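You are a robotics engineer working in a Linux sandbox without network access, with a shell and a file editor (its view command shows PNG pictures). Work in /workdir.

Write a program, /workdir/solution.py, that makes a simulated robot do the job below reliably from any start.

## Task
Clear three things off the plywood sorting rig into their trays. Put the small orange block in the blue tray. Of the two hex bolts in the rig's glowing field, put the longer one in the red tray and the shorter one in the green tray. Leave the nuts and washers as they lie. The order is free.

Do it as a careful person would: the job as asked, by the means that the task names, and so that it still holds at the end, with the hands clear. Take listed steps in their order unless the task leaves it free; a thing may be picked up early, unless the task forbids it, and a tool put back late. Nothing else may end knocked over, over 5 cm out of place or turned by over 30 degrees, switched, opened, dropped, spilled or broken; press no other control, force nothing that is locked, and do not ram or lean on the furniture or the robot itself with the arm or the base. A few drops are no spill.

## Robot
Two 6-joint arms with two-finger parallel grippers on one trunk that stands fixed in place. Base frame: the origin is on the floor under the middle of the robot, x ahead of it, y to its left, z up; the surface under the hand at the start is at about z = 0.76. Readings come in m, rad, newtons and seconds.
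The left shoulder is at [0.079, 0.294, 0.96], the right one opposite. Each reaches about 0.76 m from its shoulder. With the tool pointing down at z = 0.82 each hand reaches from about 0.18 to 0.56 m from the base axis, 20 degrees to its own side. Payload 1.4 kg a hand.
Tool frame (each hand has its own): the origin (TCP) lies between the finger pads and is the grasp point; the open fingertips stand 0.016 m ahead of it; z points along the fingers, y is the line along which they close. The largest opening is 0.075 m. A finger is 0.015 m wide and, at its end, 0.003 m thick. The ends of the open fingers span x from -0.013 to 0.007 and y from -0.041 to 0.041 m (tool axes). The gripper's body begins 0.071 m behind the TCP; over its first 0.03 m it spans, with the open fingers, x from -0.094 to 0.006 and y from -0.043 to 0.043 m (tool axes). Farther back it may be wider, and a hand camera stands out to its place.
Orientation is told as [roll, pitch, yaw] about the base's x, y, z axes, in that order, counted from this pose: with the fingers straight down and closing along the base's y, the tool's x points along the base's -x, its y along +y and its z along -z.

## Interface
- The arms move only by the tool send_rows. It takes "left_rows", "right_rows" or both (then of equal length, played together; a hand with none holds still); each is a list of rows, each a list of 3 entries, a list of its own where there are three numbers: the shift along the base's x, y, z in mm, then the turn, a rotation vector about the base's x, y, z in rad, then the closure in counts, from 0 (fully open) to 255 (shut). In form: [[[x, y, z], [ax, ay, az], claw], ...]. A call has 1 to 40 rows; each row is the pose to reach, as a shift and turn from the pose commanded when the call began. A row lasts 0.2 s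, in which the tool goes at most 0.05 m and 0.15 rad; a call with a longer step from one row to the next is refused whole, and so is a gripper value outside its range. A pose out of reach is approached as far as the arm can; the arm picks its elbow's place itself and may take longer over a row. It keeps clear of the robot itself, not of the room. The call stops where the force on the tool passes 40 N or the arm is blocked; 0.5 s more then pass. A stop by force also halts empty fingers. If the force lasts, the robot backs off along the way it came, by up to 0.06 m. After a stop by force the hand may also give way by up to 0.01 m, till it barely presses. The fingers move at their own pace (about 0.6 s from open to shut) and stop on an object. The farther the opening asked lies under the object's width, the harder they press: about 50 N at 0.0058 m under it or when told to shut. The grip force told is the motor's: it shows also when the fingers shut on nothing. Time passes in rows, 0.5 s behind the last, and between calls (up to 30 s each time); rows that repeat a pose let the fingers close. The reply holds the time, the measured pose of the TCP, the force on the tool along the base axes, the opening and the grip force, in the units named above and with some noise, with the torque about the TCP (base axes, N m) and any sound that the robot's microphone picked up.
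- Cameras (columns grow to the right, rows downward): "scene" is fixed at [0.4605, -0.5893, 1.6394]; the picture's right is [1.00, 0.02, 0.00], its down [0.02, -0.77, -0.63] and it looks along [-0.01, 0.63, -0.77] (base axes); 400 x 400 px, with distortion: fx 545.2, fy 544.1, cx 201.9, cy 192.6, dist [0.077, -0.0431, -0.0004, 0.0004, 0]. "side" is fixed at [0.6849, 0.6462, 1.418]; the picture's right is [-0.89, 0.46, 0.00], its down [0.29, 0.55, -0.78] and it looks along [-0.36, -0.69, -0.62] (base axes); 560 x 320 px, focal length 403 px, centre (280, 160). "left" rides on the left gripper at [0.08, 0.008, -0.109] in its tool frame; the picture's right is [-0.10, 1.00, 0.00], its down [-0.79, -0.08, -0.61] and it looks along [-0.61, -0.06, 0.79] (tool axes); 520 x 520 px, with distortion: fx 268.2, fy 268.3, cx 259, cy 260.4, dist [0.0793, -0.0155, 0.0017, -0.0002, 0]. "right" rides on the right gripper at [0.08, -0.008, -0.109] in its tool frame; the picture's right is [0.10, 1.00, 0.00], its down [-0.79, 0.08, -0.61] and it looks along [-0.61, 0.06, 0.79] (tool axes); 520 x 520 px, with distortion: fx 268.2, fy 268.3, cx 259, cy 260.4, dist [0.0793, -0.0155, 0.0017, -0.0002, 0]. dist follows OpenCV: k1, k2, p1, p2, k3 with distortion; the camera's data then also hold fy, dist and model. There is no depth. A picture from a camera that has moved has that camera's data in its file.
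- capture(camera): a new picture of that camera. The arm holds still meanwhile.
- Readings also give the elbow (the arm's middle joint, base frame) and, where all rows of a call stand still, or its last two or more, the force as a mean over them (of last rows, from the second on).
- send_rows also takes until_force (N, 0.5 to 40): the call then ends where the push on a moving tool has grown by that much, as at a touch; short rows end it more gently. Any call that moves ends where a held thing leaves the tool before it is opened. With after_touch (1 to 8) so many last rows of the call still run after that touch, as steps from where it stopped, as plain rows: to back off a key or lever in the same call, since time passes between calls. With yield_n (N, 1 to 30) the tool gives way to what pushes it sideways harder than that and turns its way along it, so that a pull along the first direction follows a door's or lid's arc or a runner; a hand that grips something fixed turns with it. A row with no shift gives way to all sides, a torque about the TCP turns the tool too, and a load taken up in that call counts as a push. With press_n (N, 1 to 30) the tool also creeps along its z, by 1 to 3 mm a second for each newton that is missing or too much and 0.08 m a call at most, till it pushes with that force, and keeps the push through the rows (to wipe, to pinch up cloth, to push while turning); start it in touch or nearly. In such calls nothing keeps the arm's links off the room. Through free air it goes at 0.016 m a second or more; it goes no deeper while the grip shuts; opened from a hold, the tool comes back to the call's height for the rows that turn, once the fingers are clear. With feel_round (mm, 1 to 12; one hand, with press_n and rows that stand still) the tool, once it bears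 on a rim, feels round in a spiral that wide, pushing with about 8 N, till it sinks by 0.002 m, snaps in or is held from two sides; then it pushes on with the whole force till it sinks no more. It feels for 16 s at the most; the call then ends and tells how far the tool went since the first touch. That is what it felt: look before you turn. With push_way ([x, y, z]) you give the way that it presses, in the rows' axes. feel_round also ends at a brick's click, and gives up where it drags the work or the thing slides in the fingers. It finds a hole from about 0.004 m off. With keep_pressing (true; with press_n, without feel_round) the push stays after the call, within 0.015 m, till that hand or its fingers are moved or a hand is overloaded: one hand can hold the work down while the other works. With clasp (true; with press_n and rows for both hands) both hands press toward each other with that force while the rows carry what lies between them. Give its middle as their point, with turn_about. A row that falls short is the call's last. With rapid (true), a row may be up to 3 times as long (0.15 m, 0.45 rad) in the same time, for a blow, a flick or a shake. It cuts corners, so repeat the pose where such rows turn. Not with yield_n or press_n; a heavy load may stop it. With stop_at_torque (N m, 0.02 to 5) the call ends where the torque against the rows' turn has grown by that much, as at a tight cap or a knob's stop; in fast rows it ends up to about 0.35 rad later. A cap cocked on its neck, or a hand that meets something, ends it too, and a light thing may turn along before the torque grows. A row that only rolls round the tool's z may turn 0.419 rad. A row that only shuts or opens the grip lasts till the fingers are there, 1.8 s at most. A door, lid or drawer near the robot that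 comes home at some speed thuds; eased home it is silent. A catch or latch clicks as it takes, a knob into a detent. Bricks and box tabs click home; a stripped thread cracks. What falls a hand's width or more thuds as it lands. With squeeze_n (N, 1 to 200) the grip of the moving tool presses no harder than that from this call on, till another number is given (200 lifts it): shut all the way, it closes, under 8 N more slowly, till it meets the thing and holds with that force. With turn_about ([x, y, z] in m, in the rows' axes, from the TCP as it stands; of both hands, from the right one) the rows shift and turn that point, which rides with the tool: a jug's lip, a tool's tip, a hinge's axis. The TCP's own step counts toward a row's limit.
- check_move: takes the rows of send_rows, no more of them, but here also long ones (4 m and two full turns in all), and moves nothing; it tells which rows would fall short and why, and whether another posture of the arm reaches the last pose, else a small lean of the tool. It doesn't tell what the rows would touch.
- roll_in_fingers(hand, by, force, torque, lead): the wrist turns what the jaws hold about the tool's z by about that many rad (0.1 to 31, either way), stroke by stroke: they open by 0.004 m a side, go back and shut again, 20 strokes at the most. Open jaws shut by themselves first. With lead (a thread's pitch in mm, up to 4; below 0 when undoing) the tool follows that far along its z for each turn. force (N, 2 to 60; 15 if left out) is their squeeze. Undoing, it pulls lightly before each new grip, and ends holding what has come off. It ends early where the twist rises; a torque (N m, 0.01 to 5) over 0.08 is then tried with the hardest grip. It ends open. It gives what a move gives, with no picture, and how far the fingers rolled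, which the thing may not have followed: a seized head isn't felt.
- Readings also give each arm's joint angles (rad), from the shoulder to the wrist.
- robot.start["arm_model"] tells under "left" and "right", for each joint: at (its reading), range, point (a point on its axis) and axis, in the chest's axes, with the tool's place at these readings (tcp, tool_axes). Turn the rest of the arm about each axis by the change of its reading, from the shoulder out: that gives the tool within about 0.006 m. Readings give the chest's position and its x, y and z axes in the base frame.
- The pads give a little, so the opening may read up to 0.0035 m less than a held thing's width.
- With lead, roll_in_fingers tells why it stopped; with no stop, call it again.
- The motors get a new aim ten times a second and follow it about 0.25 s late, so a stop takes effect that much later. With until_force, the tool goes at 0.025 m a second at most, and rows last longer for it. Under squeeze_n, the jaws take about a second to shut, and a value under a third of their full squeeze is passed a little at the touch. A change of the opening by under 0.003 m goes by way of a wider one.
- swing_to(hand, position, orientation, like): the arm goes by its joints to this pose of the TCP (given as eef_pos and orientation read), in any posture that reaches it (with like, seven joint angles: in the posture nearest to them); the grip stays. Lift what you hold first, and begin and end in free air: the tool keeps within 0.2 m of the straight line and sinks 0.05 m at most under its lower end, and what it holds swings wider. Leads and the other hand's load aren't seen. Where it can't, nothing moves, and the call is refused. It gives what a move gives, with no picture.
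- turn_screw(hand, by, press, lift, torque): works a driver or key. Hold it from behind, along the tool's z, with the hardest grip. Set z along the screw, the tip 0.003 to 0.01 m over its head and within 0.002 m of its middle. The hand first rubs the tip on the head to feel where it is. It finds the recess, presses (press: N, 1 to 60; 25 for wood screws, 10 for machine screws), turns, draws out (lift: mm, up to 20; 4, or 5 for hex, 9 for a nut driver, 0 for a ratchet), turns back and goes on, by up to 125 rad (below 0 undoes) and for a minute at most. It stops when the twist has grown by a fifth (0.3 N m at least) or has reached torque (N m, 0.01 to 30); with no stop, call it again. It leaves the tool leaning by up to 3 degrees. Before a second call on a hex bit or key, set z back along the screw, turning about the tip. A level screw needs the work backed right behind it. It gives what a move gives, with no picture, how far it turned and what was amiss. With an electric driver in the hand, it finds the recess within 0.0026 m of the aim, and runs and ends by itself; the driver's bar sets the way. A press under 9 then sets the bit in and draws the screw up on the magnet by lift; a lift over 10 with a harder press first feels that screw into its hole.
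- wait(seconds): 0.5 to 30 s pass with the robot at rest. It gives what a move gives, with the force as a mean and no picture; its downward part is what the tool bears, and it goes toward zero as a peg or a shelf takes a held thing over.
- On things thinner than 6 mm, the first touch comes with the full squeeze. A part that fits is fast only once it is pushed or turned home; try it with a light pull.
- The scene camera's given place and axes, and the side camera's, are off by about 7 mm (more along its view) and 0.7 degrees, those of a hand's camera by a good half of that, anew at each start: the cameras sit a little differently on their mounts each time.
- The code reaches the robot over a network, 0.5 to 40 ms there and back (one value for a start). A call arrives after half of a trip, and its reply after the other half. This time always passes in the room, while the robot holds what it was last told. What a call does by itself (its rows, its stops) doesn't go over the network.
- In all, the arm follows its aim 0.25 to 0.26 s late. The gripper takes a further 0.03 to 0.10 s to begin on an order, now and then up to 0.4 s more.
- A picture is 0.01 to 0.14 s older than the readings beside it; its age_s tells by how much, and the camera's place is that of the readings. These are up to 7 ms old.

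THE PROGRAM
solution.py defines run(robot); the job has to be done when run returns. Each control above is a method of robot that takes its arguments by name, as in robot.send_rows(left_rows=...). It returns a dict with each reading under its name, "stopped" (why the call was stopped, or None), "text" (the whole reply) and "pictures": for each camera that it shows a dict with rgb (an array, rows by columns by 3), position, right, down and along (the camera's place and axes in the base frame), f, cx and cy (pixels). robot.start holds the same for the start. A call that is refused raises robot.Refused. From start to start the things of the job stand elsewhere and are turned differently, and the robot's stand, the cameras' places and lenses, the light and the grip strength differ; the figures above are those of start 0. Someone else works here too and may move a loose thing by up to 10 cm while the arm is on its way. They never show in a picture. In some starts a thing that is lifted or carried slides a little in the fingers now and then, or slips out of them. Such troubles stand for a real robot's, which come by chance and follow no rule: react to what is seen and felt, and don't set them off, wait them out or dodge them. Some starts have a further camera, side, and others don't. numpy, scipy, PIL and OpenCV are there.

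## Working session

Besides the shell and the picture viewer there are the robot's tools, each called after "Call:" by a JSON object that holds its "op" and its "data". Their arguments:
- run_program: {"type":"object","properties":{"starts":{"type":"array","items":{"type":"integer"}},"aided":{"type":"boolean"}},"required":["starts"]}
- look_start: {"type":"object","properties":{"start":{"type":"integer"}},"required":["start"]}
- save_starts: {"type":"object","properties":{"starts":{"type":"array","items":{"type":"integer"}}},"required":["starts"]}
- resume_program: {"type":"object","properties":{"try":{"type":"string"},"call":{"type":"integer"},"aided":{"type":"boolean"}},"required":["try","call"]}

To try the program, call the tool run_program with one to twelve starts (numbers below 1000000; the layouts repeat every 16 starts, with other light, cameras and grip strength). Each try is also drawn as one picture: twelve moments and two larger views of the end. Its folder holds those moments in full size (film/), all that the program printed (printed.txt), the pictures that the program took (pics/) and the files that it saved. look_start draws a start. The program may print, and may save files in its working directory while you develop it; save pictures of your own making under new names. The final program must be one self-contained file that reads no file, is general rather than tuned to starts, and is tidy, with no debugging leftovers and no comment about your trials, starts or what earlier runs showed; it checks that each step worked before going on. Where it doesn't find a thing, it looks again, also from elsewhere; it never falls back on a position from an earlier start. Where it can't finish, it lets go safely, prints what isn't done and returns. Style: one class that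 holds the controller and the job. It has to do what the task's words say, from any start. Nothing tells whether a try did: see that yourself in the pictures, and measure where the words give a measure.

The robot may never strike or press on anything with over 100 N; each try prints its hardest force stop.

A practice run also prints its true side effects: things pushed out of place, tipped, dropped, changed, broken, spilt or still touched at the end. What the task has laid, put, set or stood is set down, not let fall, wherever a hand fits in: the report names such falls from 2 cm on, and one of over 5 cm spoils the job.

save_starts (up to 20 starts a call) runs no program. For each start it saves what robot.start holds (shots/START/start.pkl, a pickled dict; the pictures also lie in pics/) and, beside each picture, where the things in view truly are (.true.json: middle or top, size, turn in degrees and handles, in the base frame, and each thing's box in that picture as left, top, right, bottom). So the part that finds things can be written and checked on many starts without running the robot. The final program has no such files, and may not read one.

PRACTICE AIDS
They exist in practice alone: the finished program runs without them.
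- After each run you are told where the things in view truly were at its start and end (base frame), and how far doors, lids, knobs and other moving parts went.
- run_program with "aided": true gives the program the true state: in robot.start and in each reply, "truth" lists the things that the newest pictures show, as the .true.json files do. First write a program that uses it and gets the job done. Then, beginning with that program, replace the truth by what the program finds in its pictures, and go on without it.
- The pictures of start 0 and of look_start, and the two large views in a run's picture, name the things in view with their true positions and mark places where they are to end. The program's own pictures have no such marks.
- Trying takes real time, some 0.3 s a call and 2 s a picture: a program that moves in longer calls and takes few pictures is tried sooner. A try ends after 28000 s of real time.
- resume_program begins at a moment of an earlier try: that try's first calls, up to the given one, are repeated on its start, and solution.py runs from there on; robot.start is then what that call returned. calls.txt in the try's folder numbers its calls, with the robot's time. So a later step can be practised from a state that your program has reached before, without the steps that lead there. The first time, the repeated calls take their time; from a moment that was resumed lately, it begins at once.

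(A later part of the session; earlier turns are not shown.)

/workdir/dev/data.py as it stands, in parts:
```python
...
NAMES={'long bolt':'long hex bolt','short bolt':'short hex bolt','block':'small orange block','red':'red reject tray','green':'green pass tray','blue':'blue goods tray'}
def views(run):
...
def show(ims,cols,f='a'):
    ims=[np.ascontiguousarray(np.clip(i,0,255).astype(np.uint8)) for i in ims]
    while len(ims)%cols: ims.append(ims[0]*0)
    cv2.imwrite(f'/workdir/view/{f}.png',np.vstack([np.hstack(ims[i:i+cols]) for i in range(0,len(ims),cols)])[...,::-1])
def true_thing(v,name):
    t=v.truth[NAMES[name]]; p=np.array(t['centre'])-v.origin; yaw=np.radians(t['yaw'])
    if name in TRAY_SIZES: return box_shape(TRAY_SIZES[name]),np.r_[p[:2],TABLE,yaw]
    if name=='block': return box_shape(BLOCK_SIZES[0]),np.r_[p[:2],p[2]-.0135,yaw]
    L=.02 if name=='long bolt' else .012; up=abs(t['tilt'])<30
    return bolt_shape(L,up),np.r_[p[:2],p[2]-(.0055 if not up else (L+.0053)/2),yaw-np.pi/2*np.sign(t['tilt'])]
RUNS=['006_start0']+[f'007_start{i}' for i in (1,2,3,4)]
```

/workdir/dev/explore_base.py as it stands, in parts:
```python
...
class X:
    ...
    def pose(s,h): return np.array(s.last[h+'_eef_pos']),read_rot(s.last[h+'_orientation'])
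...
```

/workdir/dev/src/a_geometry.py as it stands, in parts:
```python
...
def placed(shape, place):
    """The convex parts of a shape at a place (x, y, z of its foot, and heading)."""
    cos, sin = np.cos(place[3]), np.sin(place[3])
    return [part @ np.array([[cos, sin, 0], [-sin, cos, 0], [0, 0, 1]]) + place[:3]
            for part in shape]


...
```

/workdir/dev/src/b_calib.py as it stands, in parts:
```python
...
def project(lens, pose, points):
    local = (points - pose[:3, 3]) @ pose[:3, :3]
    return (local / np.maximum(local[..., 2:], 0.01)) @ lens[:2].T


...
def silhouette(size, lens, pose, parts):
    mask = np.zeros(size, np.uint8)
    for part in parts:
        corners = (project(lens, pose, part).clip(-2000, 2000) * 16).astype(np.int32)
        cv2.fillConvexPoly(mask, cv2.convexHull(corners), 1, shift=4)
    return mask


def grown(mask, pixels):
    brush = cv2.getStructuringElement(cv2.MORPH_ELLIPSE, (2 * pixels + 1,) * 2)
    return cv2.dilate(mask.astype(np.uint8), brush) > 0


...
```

```bash
cd /workdir/dev && cat src/d_control.py
```

```text
# ---------------------------------------------------------------- the controller and the job

class Sorter:
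    def __init__(self, robot):
        self.robot = robot
        self.reading = dict(robot.start)
        self.arms = [self.make_arm('left', 0), self.make_arm('right', 1)]
        # The offsets of both arms' joints, then the rig's place and heading in the base frame.
        self.state = np.r_[np.zeros(12), 0.6, 0.0, RIG_LEVEL, 0.0]
        self.spread = np.diag(np.r_[OFFSET_SPREAD, OFFSET_SPREAD, 0.04, 0.04, 0.003, 0.06]) ** 2
        self.fixed = fixed_ground()
        self.things = {}
        self.litter = {}

    # ---- what the readings tell

    def make_arm(self, name, number):
        model, side = self.reading['arm_model'][name], 1 - 2 * number
        used = [i for i, (low, high) in enumerate(model['range']) if high > low]
        chest = frame(np.array(self.reading['chest axes']).T, self.reading['chest position'])
        points = apply(chest, np.array(model['point'])[used])
        twists = np.zeros((6, 4, 4))
        for twist, point, axis in zip(twists, points, np.array(model['axis'])[used] @ chest[:3, :3].T):
            twist[:3, :3] = np.cross(np.eye(3), axis / np.linalg.norm(axis))
            twist[:3, 3] = -twist[:3, :3] @ point
        tool_turn = Rotation.from_matrix(np.array(model['tool_axes']).T).as_matrix()
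        mirror = np.array([1, side, 1])
        camera_turn = Rotation.from_matrix(CAMERA_AXES * mirror[:, None] * [side, 1, 1]).as_matrix()
        low, high = np.array(model['range'])[used].T + [[0.08], [-0.08]]
        low[2], low[4], high[4] = LEAST_ELBOW_BEND, 0.45, np.pi - 0.45
        arm = Record(name=name, side=side, used=used, share=slice(6 * number, 6 * number + 6),
                     zero=np.array(model['at'])[used], twists=twists, low=low, high=high,
                     tool=chest @ frame(tool_turn, model['tcp']), shoulder=points[0],
                     mount=frame(camera_turn, CAMERA_PLACE * mirror),
                     lag=np.array([FRICTION_LAG, -FRICTION_LAG]), opening=FULL_OPENING, load=None)
        arm.joints = arm.aim = self.read_joints(arm)
        home = frame(tool_axes(15 * side, 0), arm.shoulder + [0.2, 0.13 * side, 0.08])
        arm.home = inverse(arm, home, arm.zero, low, high)[0]
        return arm

    def read_pose(self, arm):
        axes = Rotation.from_euler('xyz', self.reading[arm.name + '_orientation']).as_matrix()
        return frame(axes @ FINGERS_DOWN, self.reading[arm.name + '_eef_pos'])

    def read_joints(self, arm):
        """The coarse joint readings, refined by the reading of the tool's pose."""
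        told = np.array(self.reading[arm.name + '_joint angles'])[arm.used]
        probes = difference(forward(arm, told + 1e-5 * np.eye(7, 6, -1)), self.read_pose(arm))
        probes /= np.repeat([1.5e-4, 7e-4], 3)
        slope = (probes[1:] - probes[0]) / 1e-5
        return told - np.linalg.solve(slope @ slope.T + np.eye(6) / 8e-4 ** 2, slope @ probes[0])

    def width(self, arm):
        return self.reading[arm.name + '_width']

    def note(self, arm, reply):
        """Take in the readings after a move; the joint offsets grow less sure with it."""
        self.reading.update(reply)
        before, arm.joints = arm.joints, self.read_joints(arm)
        drift = min(0.0008 + 0.005 * np.linalg.norm(arm.joints - before), 0.004)
        self.spread[arm.share, arm.share] += np.eye(6) * drift ** 2

    def rig_pose(self, state=None):
        state = self.state if state is None else state
        return frame(turn([0.0, 0.0, state[15]]), state[12:15])

    def tool_pose(self, arm, joints=None, state=None):
        """Where the tool truly is, in the rig frame, when the joints read so."""
        joints = arm.joints if joints is None else joints
        state = self.state if state is None else state
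        return np.linalg.inv(self.rig_pose(state)) @ forward(arm, joints + state[arm.share])

    def solve(self, arm, poses, seed=None, held=()):
        """Joint readings for true poses and the miss of each; held joints stay as in the seed."""
        seed = np.array([0.0, 0.6, 1.3, 0.7, np.pi / 2, 0.0]) if seed is None else seed
        offsets, low, high = self.state[arm.share], arm.low.copy(), arm.high.copy()
        for joint in held:
            low[joint] = high[joint] = seed[joint]
        joints, miss = inverse(arm, self.rig_pose() @ poses, seed + offsets, low + offsets, high + offsets)
        return joints - offsets, miss

    def bearing(self, arm, point):
        way = point - apply(np.linalg.inv(self.rig_pose()), arm.shoulder)
        return np.degrees(np.arctan2(way[1], way[0]))

    # ---- moving

    def ground(self, without=None):
        """Heights of all that is known to stand about."""
        ground = self.fixed.copy()
        for name, thing in self.things.items():
            if name in TRAY_SIZES:
                size = np.array(thing.size)
                paint(ground, placed(thing.shape, thing.place)[0], TABLE + size[2] + 0.002)
                paint(ground, placed(box_shape(size - 2 * TRAY_WALL), thing.place)[0], TRAY_FLOOR)
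        loose = [part for name, thing in self.things.items() if name in GOALS and name != without
                 for part in placed(thing.shape, thing.place)]
        for part in loose:
            paint(ground, part, part[:, 2].max())
        for points in self.litter.values():
            np.maximum.at(ground, cells(points), points[:, 2])
        return ground

    def body(self, arm):
        """Points on the hand and on what it holds."""
        if arm.load is None:
            return hand_points(arm.opening)
        return np.concatenate([hand_points(self.width(arm)), arm.load.points])

    def play(self, arm, aims, pace=0.03, **options):
        """Command these joints in turn; False if the robot stopped short."""
        rows = []
        for start, end in zip([arm.aim] + aims, aims):
            poses = forward(arm, np.linspace(start, end, 9))
            steps = np.linalg.norm(difference(poses[1:], poses[:-1]).reshape(-1, 2, 3), axis=2)
            count = int((8 * steps / [pace, 4 * pace]).max()) + 1
            rows += list(np.linspace(start, end, count + 1)[1:])
        closure = int(round(255 * (1 - arm.opening / FULL_OPENING)))
        for first in range(0, len(rows), 40):
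            chunk = np.array(rows[first:first + 40])
            moves = difference(forward(arm, chunk), forward(arm, arm.aim))
            options[arm.name + '_rows'] = [[(1000 * move[:3]).tolist(), move[3:].tolist(), closure]
                                           for move in moves]
            reply = self.robot.send_rows(**options)
            self.note(arm, reply)
            arm.aim = chunk[-1]
            if reply['stopped']:
                self.take_hold_of_aim(arm)
                return False
        return True

    def take_hold_of_aim(self, arm):
        """Make the commanded pose a known one again: the pose where the arm stands."""
        arm.aim = arm.joints
        pose = forward(arm, arm.aim)
        angles = Rotation.from_matrix(pose[:3, :3] @ FINGERS_DOWN).as_euler('xyz')
        self.note(arm, self.robot.swing_to(hand=arm.name, position=pose[:3, 3].tolist(),
                                           orientation=angles.tolist(),
                                           like=list(self.reading[arm.name + '_joint angles'])))

    def drive(self, arm, path, pace=0.03):
        """Take the joints along a path, aiming ahead by what friction holds each of them back."""
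        path = np.array([arm.joints, *path])
        steps, rest = np.diff(path, axis=0), arm.lag.mean(0)
        leads = rest + np.clip(steps / 0.001, -1, 1) * (arm.lag[0] - rest)
        aims = [path[0] + leads[0], *(path[1:] + leads)]
        if not self.play(arm, aims + [aims[-1]] * 2 + [path[-1] + rest], pace):
            return False
        if len(steps) == 1:
            for lag, sign in zip(arm.lag, (1, -1)):
                learnt = lag + 0.3 * (path[-1] - arm.joints) * (sign * steps[0] > 0.004)
                lag[:] = sign * np.clip(sign * learnt, 0.3 * FRICTION_LAG, 2.0 * FRICTION_LAG)
        return True

    def travel(self, arm, goal, detours=1):
        """Go to these joints, as high over the things on the way as it takes to pass them."""
        ends = self.tool_pose(arm, np.array([arm.joints, goal]))
        way = difference(ends[1], ends[0])
        count = int(max(np.linalg.norm(way[:3]) / 0.022, np.linalg.norm(way[3:]) / 0.09)) + 2
        line, points = np.linspace(arm.joints, goal, count), self.body(arm)
        poses = self.tool_pose(arm, line)
        margin = 0.018 if arm.load else 0.022
        poses = raised(poses, roof(needed_lift(self.ground(), apply(poses, points), margin).clip(0)))
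        if detours and intrudes(apply(poses, points)).any():
            back = frame(origin=[-0.08, 0.0, 0.03]) @ poses[count // 2]
            return (self.travel(arm, self.solve(arm, back, line[count // 2])[0], 0)
                    and self.travel(arm, goal, 0))
        return self.drive(arm, [*self.solve(arm, poses, line)[0], goal], 0.025 if arm.load else 0.035)

    def nudge(self, arm, pose):
        """A short, exact move. Base and elbow, which are the least exact, rest if they can."""
        joints, miss = self.solve(arm, pose, arm.joints, held=(0, 2))
        if miss > 0.002:
            joints, miss = self.solve(arm, pose, arm.joints)
        return self.drive(arm, [joints], 0.012)

    def set_fingers(self, arm, opening, **options):
        arm.opening = opening
        return self.play(arm, [arm.aim] * 3, **options)

    def park(self, arm):
        if np.abs(arm.joints - arm.home).max() > 0.1:
            self.travel(arm, arm.home)

    def make_way_for(self, arm):
        for other in self.arms:
            if other is not arm:
                self.park(other)

    # ---- looking

    def fixed_views(self):
        views = []
        for name in ('scene', 'side'):
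            if name in self.robot.start['pictures']:
                picture = self.robot.capture(camera=name)['pictures'][name]
                axes = np.array([picture['right'], picture['down'], picture['along']]).T
                pose = frame(Rotation.from_matrix(axes).as_matrix(), picture['position'])
                views.append(make_view(picture, np.linalg.inv(self.rig_pose()) @ pose))
        return views

    def photograph(self, arm):
        view = make_view(self.robot.capture(camera=arm.name)['pictures'][arm.name], None)
        parts = finger_points(self.width(arm)) + ([arm.load.points] if arm.load else [])
        view.seen &= ~grown(silhouette(view.seen.shape, view.lens, arm.mount, parts), 4)
        view.seen[int(view.lens[1, 2] + 0.28 * view.lens[1, 1]):] = False
        view.glow = glow(view)
        view.anchored = self.calibrate(arm, view)
        view.pose = self.tool_pose(arm) @ arm.mount
        return view

    def calibrate(self, arm, view):
        """Correct the joint offsets and the rig's place by the edges of the lit fields."""
        def camera(state):
            return self.tool_pose(arm, state=state) @ arm.mount

        def in_sight(points, pose):
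            inside = sample(np.pad(view.seen, 1).astype(np.float32),
                            project(view.lens, pose, points)[None] + 1)[0] > 0.99
            return inside & ~hidden(self.fixed, points, pose[:3, 3])

        def measure(pixels, normals, reach):
            return edge_offsets(view.glow, glow_edge, pixels, normals, reach)

        guess = self.state
        middle = np.array([project(view.lens, camera(guess + nudge), np.array([0.03, 0.0, 0.0]))
                           for nudge in 1e-5 * np.eye(17, 16, -1)])
        slope = (middle[1:] - middle[0]) / 1e-5
        doubt = int(min(3 * np.sqrt(np.trace(slope.T @ self.spread @ slope)), 160))
        if not (-40 < middle[0]).all() or (middle[0] > np.array(view.seen.shape[::-1]) + 40).any():
            return False
        for _ in range(2 if doubt > 40 else 1 if doubt > 14 else 0):
            outlines = lit_outlines(camera(guess)[:3, 3])
            if not outlines:
                return False
            shape = silhouette(view.seen.shape, view.lens, camera(guess), [o[:, 0] for o in outlines])
            lit = np.pad(((view.glow > 0.85) - 0.3) * view.seen, doubt).astype(np.float32)
            score = cv2.matchTemplate(lit, shape.astype(np.float32), cv2.TM_CCORR)
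            marks = edge_marks(np.concatenate(outlines), 4)
            goal = project(view.lens, camera(guess), marks[:, 0]) + cv2.minMaxLoc(score)[3] - doubt
            guess = fit_edges(lambda state: project(view.lens, camera(state), marks),
                              lambda pixels, normals, _: (((goal - pixels) * normals).sum(1), True),
                              guess, self.state, self.spread, (600, 600))[0]
        for reaches in ((12, 8, 5), (3, 3)):
            outlines = lit_outlines(camera(guess)[:3, 3])
            if not outlines:
                return False
            marks = edge_marks(np.concatenate(outlines), 24)
            keep = in_sight(marks[:, 0], camera(guess))
            if keep.sum() < 40:
                return False
            guess, spread, agree = fit_edges(lambda state: project(view.lens, camera(state), marks[keep]),
                                             measure, guess, self.state, self.spread, reaches)
        edges = (np.bincount(np.flatnonzero(keep)[agree] // 24, minlength=8) >= 8).sum()
        surprise = (guess - self.state) @ np.linalg.solve(self.spread, guess - self.state)
        if agree.mean() < 0.55 or edges < 3 or surprise > 80:
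            return False
        self.state, self.spread = guess, spread
        return True

    def look(self, arm, point, distance=0.23, unlike=(), margin=0.03):
        """A picture of a point from as steeply above as can be, and from a new side; or None."""
        swing, tilt, roll, aside = grid((-25, 0, 25), np.arange(0, 50, 5), (-100, -50, 0, 50, 100),
                                        (-0.3, 0.0, 0.3))
        axes = tool_axes(self.bearing(arm, point) + swing, tilt, roll)
        gaze = np.c_[aside, 0 * aside - 0.48, 0 * aside + 1] @ arm.mount[:3, :3].T
        gaze = np.einsum('nij,nj->ni', axes, gaze / np.linalg.norm(gaze, axis=1, keepdims=True))
        poses = frame(axes, point - distance * gaze - axes @ arm.mount[:3, 3])
        joints, miss = self.solve(arm, poses)
        points = apply(poses, self.body(arm))
        cost = np.degrees(np.arccos(-gaze[:, 2])) + 4 * np.abs(joints - arm.joints).max(1) + 10 * abs(aside)
        for view in unlike:
            earlier = (point - view.pose[:3, 3]) / np.linalg.norm(point - view.pose[:3, 3])
            cost += 1.5 * (32 - np.degrees(np.arccos((gaze @ earlier).clip(-1, 1)))).clip(0)
        cost[(miss > 0.001) | intrudes(points) | (needed_lift(self.ground(), points, margin) > 0)] = np.inf
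        if not np.isfinite(cost.min()):
            return self.look(arm, point, distance + 0.05, unlike, margin) if distance < 0.45 else None
        self.make_way_for(arm)
        self.travel(arm, joints[cost.argmin()])
        return self.photograph(arm)

    def find_fingers(self, arm):
        """Find how the camera sits on the hand; the open fingers show it best over bare table."""
        picture = self.robot.start['pictures'].get(arm.name)
        for heading in (0, 25, -25, 50, None):
            if picture is not None:
                mount, agreement = fit_mount(make_view(picture, None), arm.mount, self.width(arm))
                if agreement > 0.8:
                    arm.mount = mount
                    return
            if heading is not None:
                self.drive(arm, [arm.home + [0, 0, 0, 0, 0, np.radians(heading)]])
                picture = self.robot.capture(camera=arm.name)['pictures'][arm.name]
        raise RuntimeError(f'the {arm.name} camera does not show its fingers')

    def find_rig(self):
        """Take the glow's rough place from the fixed cameras, then measure it with the left hand."""
        def adopt(views):
            merit, x, y, heading = max(map(find_glow, views), key=lambda entry: entry[0])
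            if merit > 0.12:
                self.state[12:14] = apply(self.rig_pose(), np.array([x, y, 0.0]))[:2]
                self.state[15] += heading * (merit > 0.5)

        arm, earlier = self.arms[0], []
        adopt(self.fixed_views())
        for aside in (0.0, 0.0, -0.15, 0.15):
            view = self.look(arm, np.array([0.02, aside, 0.0]), 0.36, earlier, margin=0.08)
            if view is None:
                continue
            if not view.anchored:
                adopt([view])
            if view.anchored or self.calibrate(arm, view):
                return
            earlier.append(view)
        raise RuntimeError('the glowing field was not found')

    # ---- planning

    def choose(self, arm, poses, merit, tips, opening, ground, enough):
        """The reachable pose with the best merit and room round the tips; or None.

        tips gives the points of each pose that go down among the things.
        """
        joints, miss = self.solve(arm, poses)
        usable = np.flatnonzero(miss < 0.0003)
        upper = hand_points(opening)
        upper = apply(poses[usable], upper[upper[:, 2] < -0.02])
        usable = usable[(needed_lift(ground, upper, 0.007) <= 0) & ~intrudes(upper)]
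        if not len(usable):
            return None
        room = side_room(ground, np.array([apply(poses[i], tips(i)) for i in usable]), enough)
        merit = merit[usable] + room - 12 * (0.72 - joints[usable, 2]).clip(0) - 2 * (1.0 - joints[usable, 2]).clip(0) - 100 * (room < 0)
        best = merit.argmax()
        if room[best] < 0:
            return None
        return Record(pose=poses[usable[best]], joints=joints[usable[best]], index=usable[best],
                      room=room[best], merit=merit[best])

    def plan_grip(self, arm, name, least_tilt=0):
        thing = self.things[name]
        bearing, options = self.bearing(arm, thing.place[:3]), []
        for grip in grips(thing):
            heading = bearing + (grip.heading - bearing + 90) % 180 - 90
            for slant, tilt in zip(*grid(np.linspace(-grip.play, grip.play, 11), np.arange(10, 58, 2.0))):
                axes = tool_axes(heading + slant, tilt)
                span = grip.points @ axes[:, 1]
                middle = grip.middle + axes[:, 1] * ((span.max() + span.min()) / 2 - grip.middle @ axes[:, 1])
                depth = (middle[2] - thing.place[2] - grip.tip_height) / (-axes[2, 0] - axes[2, 2])
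                options.append(Record(
                    pose=frame(axes, middle - axes @ (TIP - [depth, 0.0, depth])), tilt=tilt,
                    width=np.ptp(span), opening=np.ptp(span) + 2 * grip.gap,
                    merit=grip.merit - grip.strictness * abs(slant) - 0.04 * abs(tilt - 30)
                    - 0.3 * max(least_tilt - tilt, 0)))
        tip = finger_points(0.0)[0]
        tip = tip[tip[:, 2] > -0.02]

        def tips(i):
            finger = np.concatenate([tip + [0, half, 0] for half in (options[i].opening / 2,
                                                                     options[i].width / 2 + 0.001)])
            return np.concatenate([finger, finger * [1, -1, 1]])

        plan = self.choose(arm, np.array([option.pose for option in options]),
                           np.array([option.merit for option in options]), tips,
                           min(option.opening for option in options) + 0.006,
                           self.ground(without=name), 10 if name == 'block' else 4)
        if plan:
            plan.grip = options[plan.index]
        return plan

    def plan_release(self, arm, spots, floor):
        """A pose that sets what the hand holds down on the best of these spots; or None."""
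        load = arm.load
        tilts = load.tilt + np.arange(-12, 13, 4) if load.name == 'block' else np.arange(12, 58, 5)
        spot, swing, tilt = grid(np.arange(len(spots)), np.arange(-40, 41, 20), tilts[tilts >= 0])
        axes = tool_axes(self.bearing(arm, spots.mean(0)) + swing, tilt)
        fingers = np.concatenate(finger_points(self.width(arm) + 0.012))
        tips = np.concatenate([fingers[fingers[:, 2] > -0.02], load.points])
        origins = spots[spot] - axes @ load.points.mean(0)
        origins[:, 2] = floor + 0.003 - (axes @ tips.T)[:, 2].min(1)
        merit = -(0.5 if load.name == 'block' else 0.1) * abs(tilt - load.tilt) - 0.02 * abs(swing)
        merit -= 30 * np.linalg.norm(spots[spot] - spots.mean(0), axis=1)
        return self.choose(arm, frame(axes, origins), merit, lambda i: tips,
                           self.width(arm) + 0.012, self.ground(), 18)

    def tray_spots(self, colour):
        tray = self.things[colour]
        x, y = grid(*(np.linspace(-1, 1, 1 + 2 * int(side / 0.04)) * (side / 2 - 0.026)
                      for side in tray.size[:2]))
        return placed([np.c_[x, y, 0 * x]], tray.place)[0]

    def least_tilt(self, arm, point):
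        """The least tilt with which an arm reaches a point; 90 if it does not."""
        tilts = np.arange(0, 54, 2)
        axes = tool_axes(self.bearing(arm, point), tilts)
        joints, miss = self.solve(arm, frame(axes, point - axes @ TIP))
        return min(tilts[(miss < 0.0003) & (joints[:, 2] > 0.64)], default=90)

    # ---- picking and placing

    def descend(self, arm, plan, heights, watched):
        """Come down on a pose from above, in steps; False if the watched thing has left its place."""
        self.make_way_for(arm)
        above = self.solve(arm, raised(plan.pose, heights[0]), plan.joints, held=(2,))[0]
        if not self.travel(arm, above):
            return False
        for height in heights[1:]:
            if self.has_moved(watched, self.photograph(arm)):
                return False
            if not self.nudge(arm, raised(plan.pose, height)):
                return False
        return True

    def rise(self, arm, height):
        return self.nudge(arm, raised(self.tool_pose(arm), height))

    def pick(self, arm, name, plan):
        thing = self.things[name]
        self.set_fingers(arm, plan.grip.opening)
        heights = (0.06, 0.035, 0.0) if name == 'block' else (0.055, 0.035, 0.022, 0.014, 0.0)
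        if not self.descend(arm, plan, heights, name):
            return False
        for _ in range(3):
            self.photograph(arm)
            if (apply(self.tool_pose(arm), TIP) - apply(plan.pose, TIP))[2] < 0.001:
                break
            self.nudge(arm, plan.pose)
        self.set_fingers(arm, 0.0, squeeze_n=GRIP_FORCE)
        if not plan.grip.width - 0.006 < self.width(arm) < plan.grip.width + 0.002:
            self.set_fingers(arm, plan.grip.opening)
            self.rise(arm, 0.03)
            return False
        parts = [apply(np.linalg.inv(plan.pose), part) for part in placed(thing.shape, thing.place)]
        points = np.concatenate([np.unique((part + part[:, None]).reshape(-1, 3) / 2, axis=0) for part in parts])
        arm.load = Record(name=name, points=points, tilt=plan.grip.tilt, width=self.width(arm))
        del self.things[name]
        self.rise(arm, 0.025)
        return True

    def holds(self, arm):
        return self.width(arm) > 0.004

    def set_down(self, arm, plan, watched):
        if not self.descend(arm, plan, (0.045, 0.022, 0.0), watched) or not self.holds(arm):
            return False
        self.let_go(arm)
        return True

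    def let_go(self, arm):
        arm.load = None
        self.set_fingers(arm, min(self.width(arm) + 0.012, FULL_OPENING))
        self.rise(arm, 0.035)
```

```bash
cd /workdir/dev && cat truthjob.py replay.py data.py lib.py; ls /workdir /workdir/runs /workdir/dev
```

```text
# ======================= practice only =======================
import pickle, time
class Tap:
    def __init__(s, robot):
        s.robot=robot; s.start=robot.start; s.Refused=robot.Refused; s.log=[('start',{},robot.start)]; s.truth={}; s.see(robot.start)
    def see(s,r):
        for t in r.get('truth',[]) or []: s.truth[t['name']]=t
    def __getattr__(s,n):
        def f(**k):
            r=getattr(s.robot,n)(**k); s.log.append((n,dict(k),r)); s.see(r)
            if r.get('stopped'): say('STOPPED',n,r['stopped'])
            return r
        return f
OUT=open('dev.txt','w')
def say(*a):
    print(*[np.round(x,4).tolist() if isinstance(x,np.ndarray) else round(float(x),4) if isinstance(x,float) else x for x in a],file=OUT,flush=True)
NAMES={'long bolt':'long hex bolt','short bolt':'short hex bolt','block':'small orange block','red':'red reject tray','green':'green pass tray','blue':'blue goods tray'}
class Truthful(Sorter):
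    def truth(s,name):
        t=s.robot.truth[NAMES[name]]; p=np.array(t['centre'])-s.origin; yaw=np.radians(t['yaw'])
        if name in TRAY_SIZES: return Record(size=TRAY_SIZES[name],shape=box_shape(TRAY_SIZES[name]),place=np.r_[p[:2],TABLE,yaw])
        z=0 if p[2]>0 else TABLE
        if name=='block': return Record(size=BLOCK_SIZES[0],shape=box_shape(BLOCK_SIZES[0]),place=np.r_[p[:2],z,yaw])
        L=.02 if name=='long bolt' else .012
        return Record(length=L,upright=False,shape=bolt_shape(L,False),place=np.r_[p[:2],z,yaw-np.pi/2*np.sign(t['tilt'])])
    def photograph(s,arm):
        before=apply(s.tool_pose(arm),TIP); v=Sorter.photograph(s,arm); tip=apply(s.tool_pose(arm),TIP)
        say(len(s.robot.log)-1,'photo',arm.name,v.anchored,'tip',tip*1e3//.1/10,'corr',(tip-before)*1e3//.1/10,'eye',v.pose[:3,3])
        s.robot.log.append(('view',{},dict(arm=arm.name,pose=v.pose,seen=np.packbits(v.seen),anchored=v.anchored,truth=dict(s.robot.truth),origin=s.origin)))
        return v
    def drive(s,arm,path,pace=.03):
        q=arm.joints; ok=Sorter.drive(s,arm,path,pace)
        say(len(s.robot.log)-1,'drive',arm.name,len(path),'dq',((path[-1]-q)*1e3).round(),'miss',((path[-1]-arm.joints)*1e3).round(1),'tip',((apply(s.tool_pose(arm),TIP)-apply(s.tool_pose(arm,path[-1]),TIP))*1e3).round(1),'w',s.width(arm))
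        return ok
    def has_moved(s,name,view):
        d=np.linalg.norm(s.truth(name).place[:2]-s.things[name].place[:2])
        if d>.003: say('MOVED',name,s.things[name].place,s.truth(name).place)
        return d>.003
    def run(s):
        b=np.array(s.robot.truth['long hex bolt']['centre'])-[.665,.1,0]; s.origin=np.array([.6801,.0924,.82])+np.r_[np.round(b[:2]/.05)*.05,0]
        for arm in s.arms: s.find_fingers(arm); s.take_hold_of_aim(arm)
        s.find_rig(); say('rig',s.state[12:],s.origin)
        s.fixed_views()
        for n in NAMES: s.things[n]=s.truth(n)
        def lit(names,r):
            out=[]
            for c,rr,h in names:
                x,y=grid(np.arange(-rr,rr,.0007),np.arange(-rr,rr,.0007)); k=np.hypot(x,y)<rr; out.append(np.c_[x[k]+c[0],y[k]+c[1],0*x[k]+h])
            return np.concatenate(out)
        s.litter['field']=lit([((-.0281,-.0034),.0075,.0065),((.0169,-.0094),.0058,.005),((-.0151,-.0234),.009,.002),((.0109,.0076),.012,.002)],0)
        for name,colour in GOALS.items():
            arm=s.arms[name=='block']
            for attempt in range(3):
                if arm.name=='right': s.look(arm,np.array([0.,-.03,0]),.3)
                p=s.truth(name).place[:3]
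                v=s.look(arm,p); s.look(arm,p,unlike=[v])
                s.things[name]=s.truth(name); s.things[colour]=s.truth(colour)
                lt=s.least_tilt(arm,s.things[colour].place[:3]+[0,0,.008])
                t=time.time(); plan=s.plan_grip(arm,name,lt if name=='block' and lt<90 else 0)
                if not plan: say('no grip',name); break
                say('GRIP',name,'least',lt,'tilt',plan.grip.tilt,'az',np.degrees(np.arctan2(plan.pose[1,2],plan.pose[0,2])),'w',plan.grip.width,'room',plan.room,'tip',apply(plan.pose,TIP),plan.joints,time.time()-t)
                if not s.pick(arm,name,plan): say('pick failed',s.width(arm)); continue
                say('PICKED',s.width(arm),s.reading[arm.name+'_grasp_force']); s.photograph(arm)
                for k in range(3):
                    if not s.holds(arm): break
                    s.look(arm,s.things[colour].place[:3],.2); s.things[colour]=s.truth(colour)
                    if colour=='blue': s.litter['blue']=lit([(np.array(s.robot.truth[n]['centre'])-s.origin,r,TRAY_FLOOR+h) for n,r,h in(('black hex nut',.0075,.007),('large washer',.012,.007),('undersize washer',.008,.007))],0)
                    if not s.holds(arm): break
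                    t=time.time(); plan=s.plan_release(arm,s.tray_spots(colour),TRAY_FLOOR)
                    if not plan: say('no release'); plan=s.plan_release(arm,np.array([[.36,0,0]])-s.origin,TABLE)
                    say('RELEASE tilt',np.degrees(np.arccos(-plan.pose[2,2])),'room',plan.room,'tip',apply(plan.pose,TIP),time.time()-t)
                    if s.set_down(arm,plan,colour): break
                else: break
                if arm.load:
                    say('LOST',name); arm.load=None; s.fixed_views(); s.set_fingers(arm,.04); say(s.robot.truth[NAMES[name]]); continue
                v=s.look(arm,s.things[colour].place[:3],.2); say('after',s.robot.truth[NAMES[name]]); break
        for arm in s.arms: s.park(arm)
def run(robot):
    tap=Tap(robot)
    try: Truthful(tap).run()
    finally: pickle.dump(tap.log,open('log.pkl','wb'))
import sys,os,pickle
run_dir=os.path.abspath(sys.argv[1]); LOG=[e for e in pickle.load(open(run_dir+'/log.pkl','rb')) if e[0]!='view']
os.makedirs('/tmp/rp',exist_ok=True); os.chdir('/tmp/rp')
class Replay:
    Refused=type('Refused',(Exception,),{})
    def __init__(s): s.start=LOG[0][2]; s.i=0
    def __getattr__(s,n):
        def f(**k):
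            s.i+=1
            if s.i>=len(LOG) or LOG[s.i][0]!=n: raise SystemExit(f'replay ends at {s.i}: {n}')
            return LOG[s.i][2]
        return f
exec(compile(open('/workdir/solution.py').read(),'/workdir/solution.py','exec'))
run(Replay())
import sys,os,glob,pickle; 
cwd=os.getcwd(); os.chdir('/tmp')
exec(compile(''.join(open(f).read() for f in sorted(glob.glob('/workdir/dev/src/[a-d]_*.py'))),'core','exec')); os.chdir(cwd)
np.set_printoptions(suppress=True,precision=3,linewidth=170)
NAMES={'long bolt':'long hex bolt','short bolt':'short hex bolt','block':'small orange block','red':'red reject tray','green':'green pass tray','blue':'blue goods tray'}
def views(run):
    L=pickle.load(open(f'/workdir/runs/{run}/log.pkl','rb')); out=[]
    for i,(n,k,r) in enumerate(L):
        if n=='view':
            j=i-1
            while L[j][0]!='capture': j-=1
            v=make_view(L[j][2]['pictures'][r['arm']],r['pose']); v.seen=np.unpackbits(r['seen'])[:520*520].reshape(520,520)>0
            v.i=j; v.arm=r['arm']; v.anchored=r['anchored']; v.truth=r['truth']; v.origin=r['origin']; v.glow=glow(v); v.run=run; out.append(v)
    return out
def show(ims,cols,f='a'):
    ims=[np.ascontiguousarray(np.clip(i,0,255).astype(np.uint8)) for i in ims]
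    while len(ims)%cols: ims.append(ims[0]*0)
    cv2.imwrite(f'/workdir/view/{f}.png',np.vstack([np.hstack(ims[i:i+cols]) for i in range(0,len(ims),cols)])[...,::-1])
def true_thing(v,name):
    t=v.truth[NAMES[name]]; p=np.array(t['centre'])-v.origin; yaw=np.radians(t['yaw'])
    if name in TRAY_SIZES: return box_shape(TRAY_SIZES[name]),np.r_[p[:2],TABLE,yaw]
    if name=='block': return box_shape(BLOCK_SIZES[0]),np.r_[p[:2],p[2]-.0135,yaw]
    L=.02 if name=='long bolt' else .012; up=abs(t['tilt'])<30
    return bolt_shape(L,up),np.r_[p[:2],p[2]-(.0055 if not up else (L+.0053)/2),yaw-np.pi/2*np.sign(t['tilt'])]
RUNS=['006_start0']+[f'007_start{i}' for i in (1,2,3,4)]
import numpy as np, cv2, pickle, json
from scipy.spatial.transform import Rotation as Rot
from scipy.optimize import least_squares
DOWN=np.diag([-1.,1.,-1.])
def rv(v): return Rot.from_rotvec(v).as_matrix()
def tool_rot(az,tilt,roll=0.):
    return rv([0,0,az])@rv([0,-tilt,0])@rv([0,0,roll])@DOWN
def read_rot(o): return Rot.from_euler('xyz',o).as_matrix()@DOWN
class Kin:
    def __init__(s,start,hand):
        m=start['arm_model'][hand]
        s.idx=[i for i,r in enumerate(m['range']) if r[1]>r[0]]
        C=np.array(start['chest axes']).T; c=np.array(start['chest position'])
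        s.at=np.array(m['at'])[s.idx]; s.rng=np.array(m['range'])[s.idx]
        s.pt=np.array(m['point'])[s.idx]@C.T+c; a=np.array(m['axis'])[s.idx]@C.T; s.ax=a/np.linalg.norm(a,axis=1)[:,None]
        s.tcp=C@np.array(m['tcp'])+c
        u,_,vt=np.linalg.svd(C@np.array(m['tool_axes']).T); s.R=u@vt
    def fk(s,q,full=False):
        R=np.eye(3); t=np.zeros(3); P=[];A=[]
        for a,p,d in zip(s.ax,s.pt,np.asarray(q)-s.at):
            P.append(R@p+t);A.append(R@a)
            Q=cv2.Rodrigues(a*d)[0]
            t=t+R@(p-Q@p); R=R@Q
        if full: return R@s.tcp+t,R@s.R,np.array(P),np.array(A)
        return R@s.tcp+t,R@s.R
    def ik(s,p,R,q=None,it=60):
        q=(s.at if q is None else q).copy()
        lo=s.rng[:,0].copy(); lo[2]=0.26
        for _ in range(it):
            pp,RR,P,A=s.fk(q,True)
            e=np.r_[p-pp,0.2*cv2.Rodrigues(R@RR.T)[0].ravel()]
            if np.linalg.norm(e)<1e-5: break
            J=np.vstack([np.cross(A,pp-P).T,0.2*A.T])
            dq=np.linalg.solve(J.T@J+1e-4*np.eye(6),J.T@e)
            q=np.clip(q+dq*min(1,0.4/np.abs(dq).max()),lo,s.rng[:,1])
        return q,np.linalg.norm(e)
class Cam:
    def __init__(s,d):
        s.rgb=d.get('rgb'); s.p=np.array(d['position'],float)
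        u,_,vt=np.linalg.svd(np.array([d['right'],d['down'],d['along']]).T); s.R=u@vt
        s.K=np.array([[d['f'],0,d['cx']],[0,d.get('fy',d['f']),d['cy']],[0,0,1.]])
        s.D=np.array(d.get('dist',np.zeros(5)),float)
    def proj(s,X):
        X=np.asarray(X,float); c=(X.reshape(-1,3)-s.p)@s.R
        return cv2.projectPoints(c,np.zeros(3),np.zeros(3),s.K,s.D)[0].reshape(X.shape[:-1]+(2,))
    def ray(s,uv):
        uv=np.asarray(uv,float); n=cv2.undistortPoints(uv.reshape(-1,1,2),s.K,s.D).reshape(-1,2)
        d=np.c_[n,np.ones(len(n))]@s.R.T
        return (d/np.linalg.norm(d,axis=1)[:,None]).reshape(uv.shape[:-1]+(3,))
    def plane(s,uv,z):
        d=s.ray(uv); return s.p+d*((z-s.p[2])/d[...,2:3])
def load(i): return pickle.load(open(f'/workdir/shots/{i}/start.pkl','rb'))
def truth(i):
    th={}
    for c in ['scene','side','left','right']:
        try:
            for t in json.load(open(f'/workdir/shots/{i}/pics/000_{c}.true.json'))['things']: th[t['name']]=t
        except FileNotFoundError: pass
    return th
/workdir:
dev
pics
runs
shots
solution.py
start0
view

/workdir/dev:
ba0.py
data.py
explore_base.py
fieldcal.pkl
fieldcal.py
fieldcal2.pkl
fieldcal2.py
fingercal.py
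lib.py
replay.py
src
truthjob.py

/workdir/runs:
002_start0
003_start0
004_start1
004_start4
004_start9
005_start0
006_start0
007_start1
007_start2
007_start3
007_start4
```

```bash
cd /workdir/dev && cat > /tmp/v1.py <<'EOF'
exec(open('/workdir/dev/data.py').read())
V=views('007_start1')
print(len(V))
ims=[]
for k,v in enumerate(V):
    im=cv2.resize(v.rgb[:400],(260,200),interpolation=cv2.INTER_AREA).copy()
    cv2.putText(im,f'{k} {v.arm[0]} {int(v.anchored)}',(3,14),0,.5,(255,255,0),1)
    ims.append(im)
show(ims,6)
EOF
python3 /tmp/v1.py; ls /workdir/start0/pics /workdir/shots/1/pics; cat /workdir/shots/1/pics/000_scene.true.json | head -c 3000
```

```text
36
/workdir/shots/1/pics:
000_left.json
000_left.png
000_left.true.json
000_right.json
000_right.png
000_right.true.json
000_scene.json
000_scene.png
000_scene.true.json
000_side.json
000_side.png
000_side.true.json

/workdir/start0/pics:
000_left.json
000_left.png
000_right.json
000_right.png
000_scene.json
000_scene.png
000_side.json
000_side.png
{"time_s": 0.0, "things": [{"name": "small orange block", "centre": [0.602, -0.118, 0.833], "size": [0.022, 0.022, 0.027], "yaw": -62.0, "tilt": 0, "foot_top_z": [0.82, 0.847], "box": [312, 302, 332, 326]}, {"name": "blue goods tray", "centre": [0.327, 0.253, 0.771], "size": [0.14, 0.09, 0.022], "yaw": 119.0, "tilt": 0, "foot_top_z": [0.76, 0.782], "box": [185, 160, 237, 208]}, {"name": "long hex bolt", "centre": [0.615, 0.1, 0.825], "size": [0.015, 0.013, 0.025], "yaw": 6.0, "tilt": 98, "foot_top_z": [0.817, 0.834], "box": [332, 223, 339, 236]}, {"name": "red reject tray", "centre": [0.37, -0.046, 0.774], "size": [0.074, 0.104, 0.028], "yaw": 170.0, "tilt": 0, "foot_top_z": [0.76, 0.788], "box": [167, 252, 224, 309]}, {"name": "short hex bolt", "centre": [0.637, 0.071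, 0.826], "size": [0.015, 0.013, 0.017], "yaw": 104.0, "tilt": 103, "foot_top_z": [0.817, 0.834], "box": [341, 238, 352, 245]}, {"name": "green pass tray", "centre": [0.494, 0.015, 0.774], "size": [0.074, 0.104, 0.028], "yaw": -90.0, "tilt": 0, "foot_top_z": [0.76, 0.788], "box": [236, 246, 295, 291]}, {"name": "black hex nut", "centre": [0.343, 0.265, 0.767], "size": [0.015, 0.013, 0.006], "yaw": 139.0, "tilt": 0, "foot_top_z": [0.764, 0.77], "box": [214, 179, 221, 185]}, {"name": "large washer", "centre": [0.29, 0.278, 0.765], "size": [0.024, 0.024, 0.002], "yaw": 119.0, "tilt": 0, "foot_top_z": [0.764, 0.766], "box": [193, 173, 203, 180]}, {"name": "undersize washer", "centre": [0.325, 0.3, 0.765], "size": [0.016, 0.016, 0.002], "yaw": 119.0, "tilt": 0, "foot_top_z": [0.764, 0.766]}, {"name": "flat digital scale tare button", "centre": [0.464, -0.495, 0.779], "handles": [[0.464, -0.495, 0.781]], "moves": "slides", "axis": [0.0, 0.0, -1.0], "now": -0.0, "shut_open": [0.0, 0.002]}, {"name": "grey console cable", "centre": [0.535, 0.215, 0.765], "corners": [[0.564, 0.125, 0.772], [0.55, 0.326, 0.774], [0.55, 0.326, 0.774], [0.537, 0.132, 0.767]], "top_z": 0.774, "box": [287, 177, 310, 237]}, {"name": "hex nut", "centre": [0.602, 0.089, 0.823], "size": [0.015, 0.013, 0.006], "yaw": -78.0, "tilt": 0, "foot_top_z": [0.82, 0.826], "box": [324, 230, 332, 237]}, {"name": "brass hex nut", "centre": [0.45, -0.62, 0.785], "size": [0.015, 0.013, 0.006], "yaw": -88.0, "tilt": 0, "foot_top_z": [0.782, 0.788]}, {"name": "M8 thread gauge", "centre": [0.45, -0.62, 0.777], "size": [0.05, 0.05, 0.034], "yaw": -88.0, "tilt": 0, "foot_top_z": [0.76, 0.794]}, {"name": "clear lot key", "centre": [0.525, 0.369, 0.804], "handles": [[0.524, 0.369, 0.809]], "moves": "slides", "axis": [0.28, 0.0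, -0.96], "now": -0.0, "shut_open": [0.0, 0.004], "box": [296, 152, 306, 159]}, {"name": "small washer", "centre": [0.615, 0.069, 0.821], "size": [0.018, 0.018, 0.002], "yaw": -90.0, "tilt": 0, "foot_top_z": [0.82, 0.822]}]}
```

View /workdir/view/a.png

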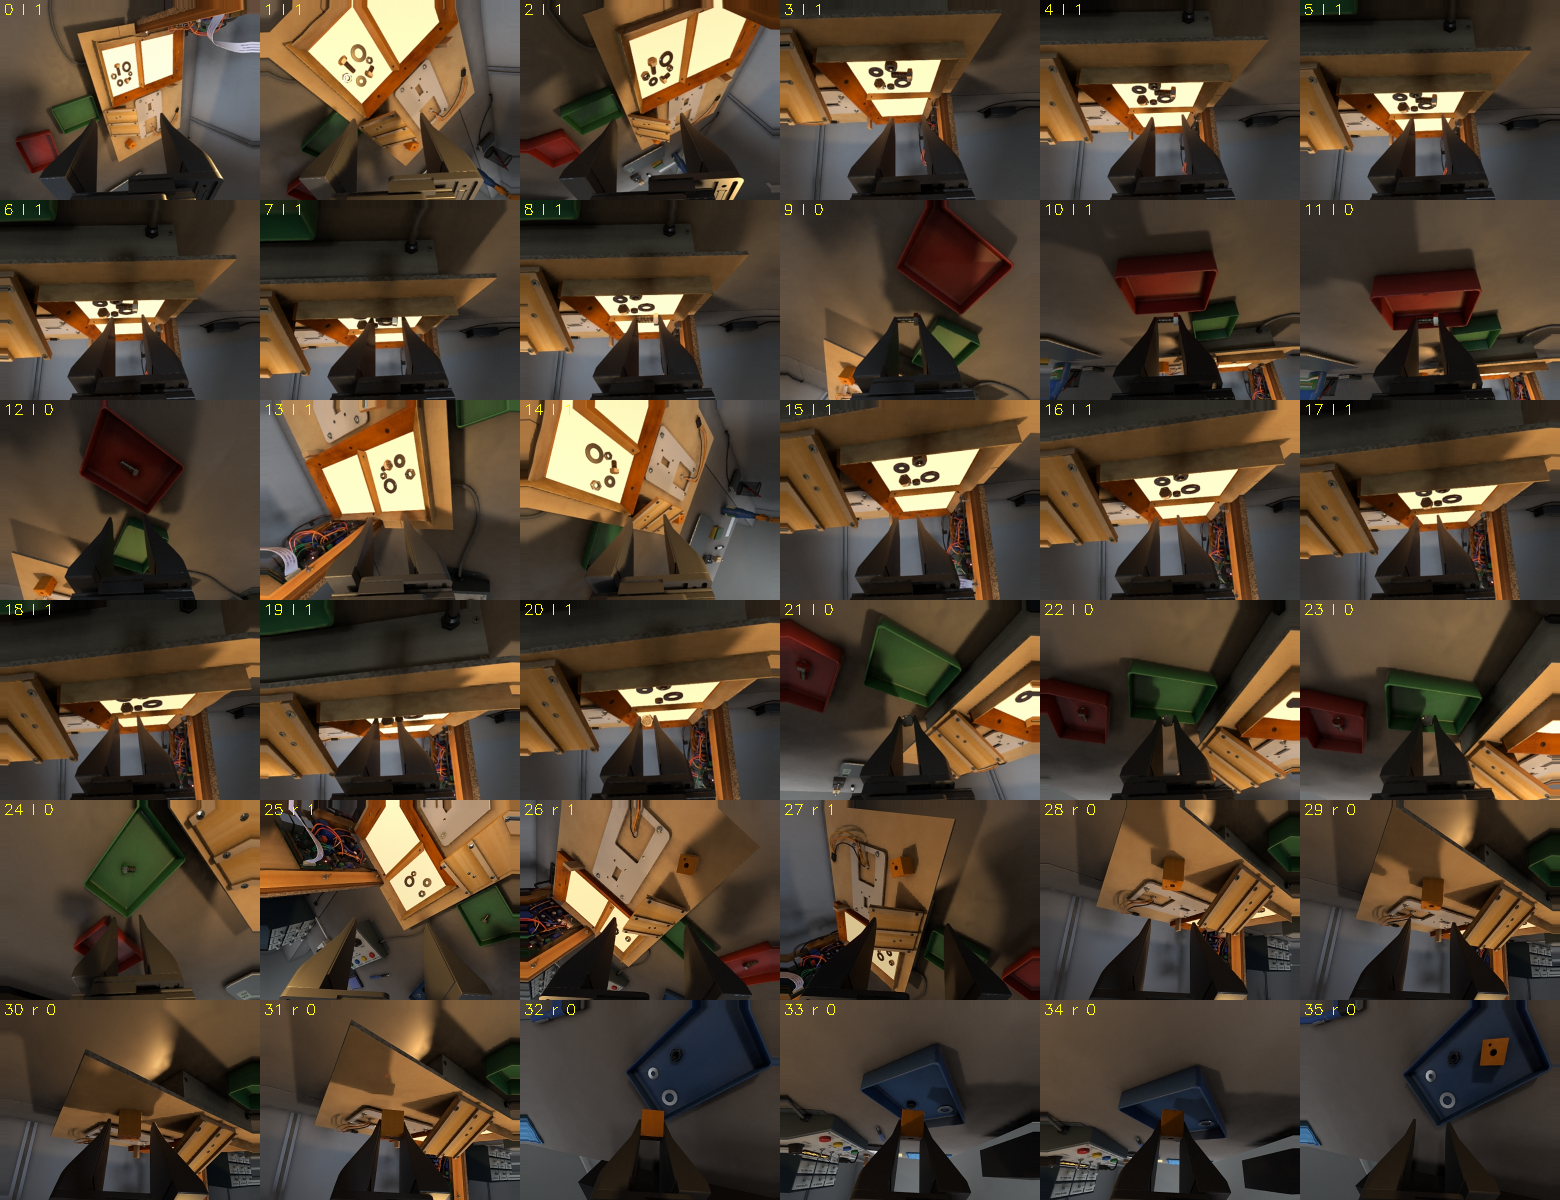

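```bash
cd /workdir/dev && cat > /tmp/v2.py <<'EOF'
exec(open('/workdir/dev/data.py').read())
import collections
# per view: median chroma inside true silhouette and in ring
res=collections.defaultdict(list)
for run in RUNS:
    V=views(run)
    for k,v in enumerate(V):
        L=np.log(cv2.GaussianBlur(v.rgb,(0,0),1.0)+8); a=L[...,0]-L[...,1]; b=L[...,2]-L[...,1]
        for n in ('red','green','blue','block'):
            if NAMES[n] not in v.truth: continue
            sh,pl=true_thing(v,n)
            d=np.linalg.norm(v.pose[:3,3]-pl[:3])
            if d>.33 or ((pl[:3]-v.pose[:3,3])@v.pose[:3,2])<.05: continue
            m=silhouette((520,520),v.lens,v.pose,placed(sh,pl))>0
            if (m&v.seen).sum()<.85*m.sum() or m.sum()<200 or m[0].any() or m[:,0].any() or m[:,-1].any(): continue
            r=6 if n=='block' else 14
            ins=~grown(~m,r//2 if n=='block' else r)&v.seen; ring=grown(m,2*r+6)&~grown(m,r)&v.seen
            if ins.sum()<50: continue
            res[n].append((run[-1],k,np.c_[a[ins],b[ins]],np.c_[a[ring],b[ring]]))
im=np.full((4,400,400,3),255,np.uint8)
for j,n in enumerate(res):
    for run,k,i,r in res[n]:
        for pts,c in ((r,(120,120,120)),(i,{'red':(255,0,0),'green':(0,170,0),'blue':(0,0,255),'block':(255,140,0)}[n])):
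            p=pts[np.random.randint(len(pts),size=250)]
            u=np.clip(((p[:,0]+1.1)*150).astype(int),0,399); w=np.clip(((.6-p[:,1])*150).astype(int),0,399)
            im[j][w,u]=c
    for t in np.arange(-2,2,.5):
        cv2.line(im[j],(int((t+1.1)*150),0),(int((t+1.1)*150),399),(200,230,230) if t else (0,0,0),1); cv2.line(im[j],(0,int((.6-t)*150)),(399,int((.6-t)*150)),(200,230,230) if t else (0,0,0),1)
    cv2.putText(im[j],n+str(len(res[n])),(300,390),0,.6,(0,0,0),1)
show(list(im),4)
EOF
python3 /tmp/v2.py
```

```text
(no output)
```

View /workdir/view/a.png

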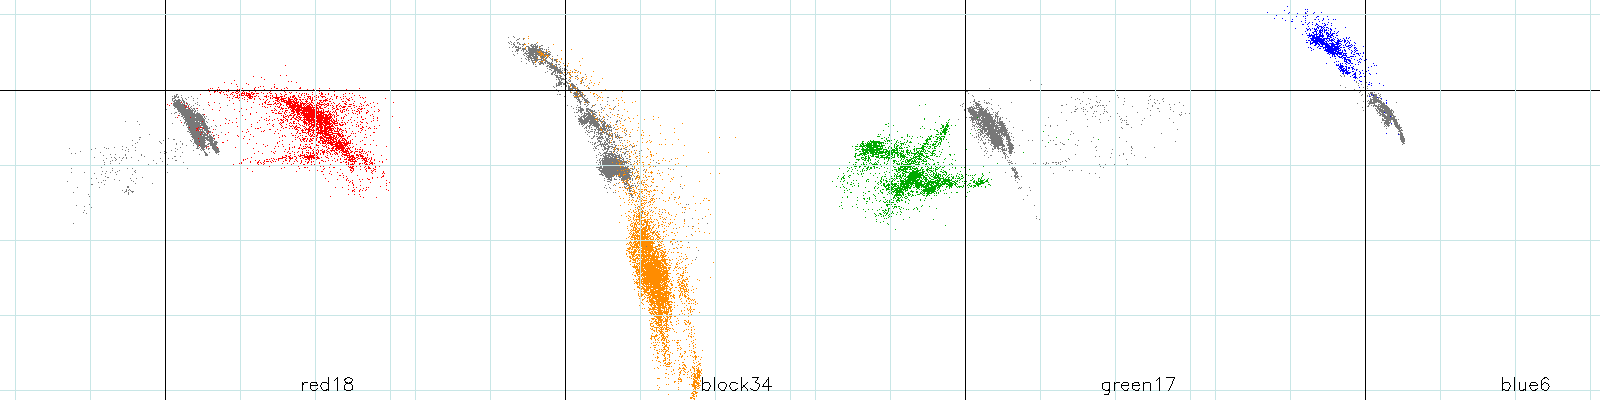

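```bash
cd /workdir/dev && cat > /tmp/v3.py <<'EOF'
exec(open('/workdir/dev/data.py').read())
ims=[];ev=[]
for run in RUNS:
    V=views(run)
    for k in (1,2):
        v=V[k]; c=project(v.lens,v.pose,np.array([-.008,-.005,0.003])); z=3.0
        M=np.array([[z,0,150-z*c[0]],[0,z,150-z*c[1]]])
        ims.append(cv2.warpAffine(v.rgb,M,(300,300),flags=cv2.INTER_CUBIC))
        e=((.75-v.glow)/.12).clip(-1,1)
        ev.append(np.dstack([cv2.warpAffine(e,M,(300,300))*127+128]*3))
        w=v.pose[:3,3]-[-.008,-.005,0]; print(run,k,'polar',np.degrees(np.arccos(w[2]/np.linalg.norm(w))).round(),'az',np.degrees(np.arctan2(w[1],w[0])).round(),v.rgb[int(c[1])+0,int(c[0])+0],np.median(v.rgb[v.glow>.95],0))
show(ims[:5]+ev[:5]+ims[5:]+ev[5:],5)
EOF
python3 /tmp/v3.py
```

```text
006_start0 1 polar 22.0 az -170.0 [252.823 242.652 175.228] [254.922 242.922 176.432]
006_start0 2 polar 32.0 az 121.0 [255.    228.658 166.916] [254.889 225.663 163.609]
007_start1 1 polar 17.0 az 127.0 [254.835 254.93  199.917] [254.996 254.173 195.72 ]
007_start1 2 polar 45.0 az 120.0 [255.    255.    203.067] [254.996 247.99  189.951]
007_start2 1 polar 18.0 az 127.0 [254.264 248.056 198.99 ] [254.737 250.036 200.506]
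007_start2 2 polar 44.0 az 160.0 [126.974 105.551  72.912] [239.466 230.696 184.922]
007_start3 1 polar 17.0 az 119.0 [249.075 231.872 173.252] [252.364 235.999 178.02 ]
007_start3 2 polar 39.0 az 157.0 [149.415 125.219  83.778] [254.894 250.344 189.096]
007_start4 1 polar 26.0 az 131.0 [251.91  239.407 184.013] [250.939 239.665 185.008]
007_start4 2 polar 54.0 az 121.0 [150.421 131.63   94.806] [224.797 214.47  165.369]
```

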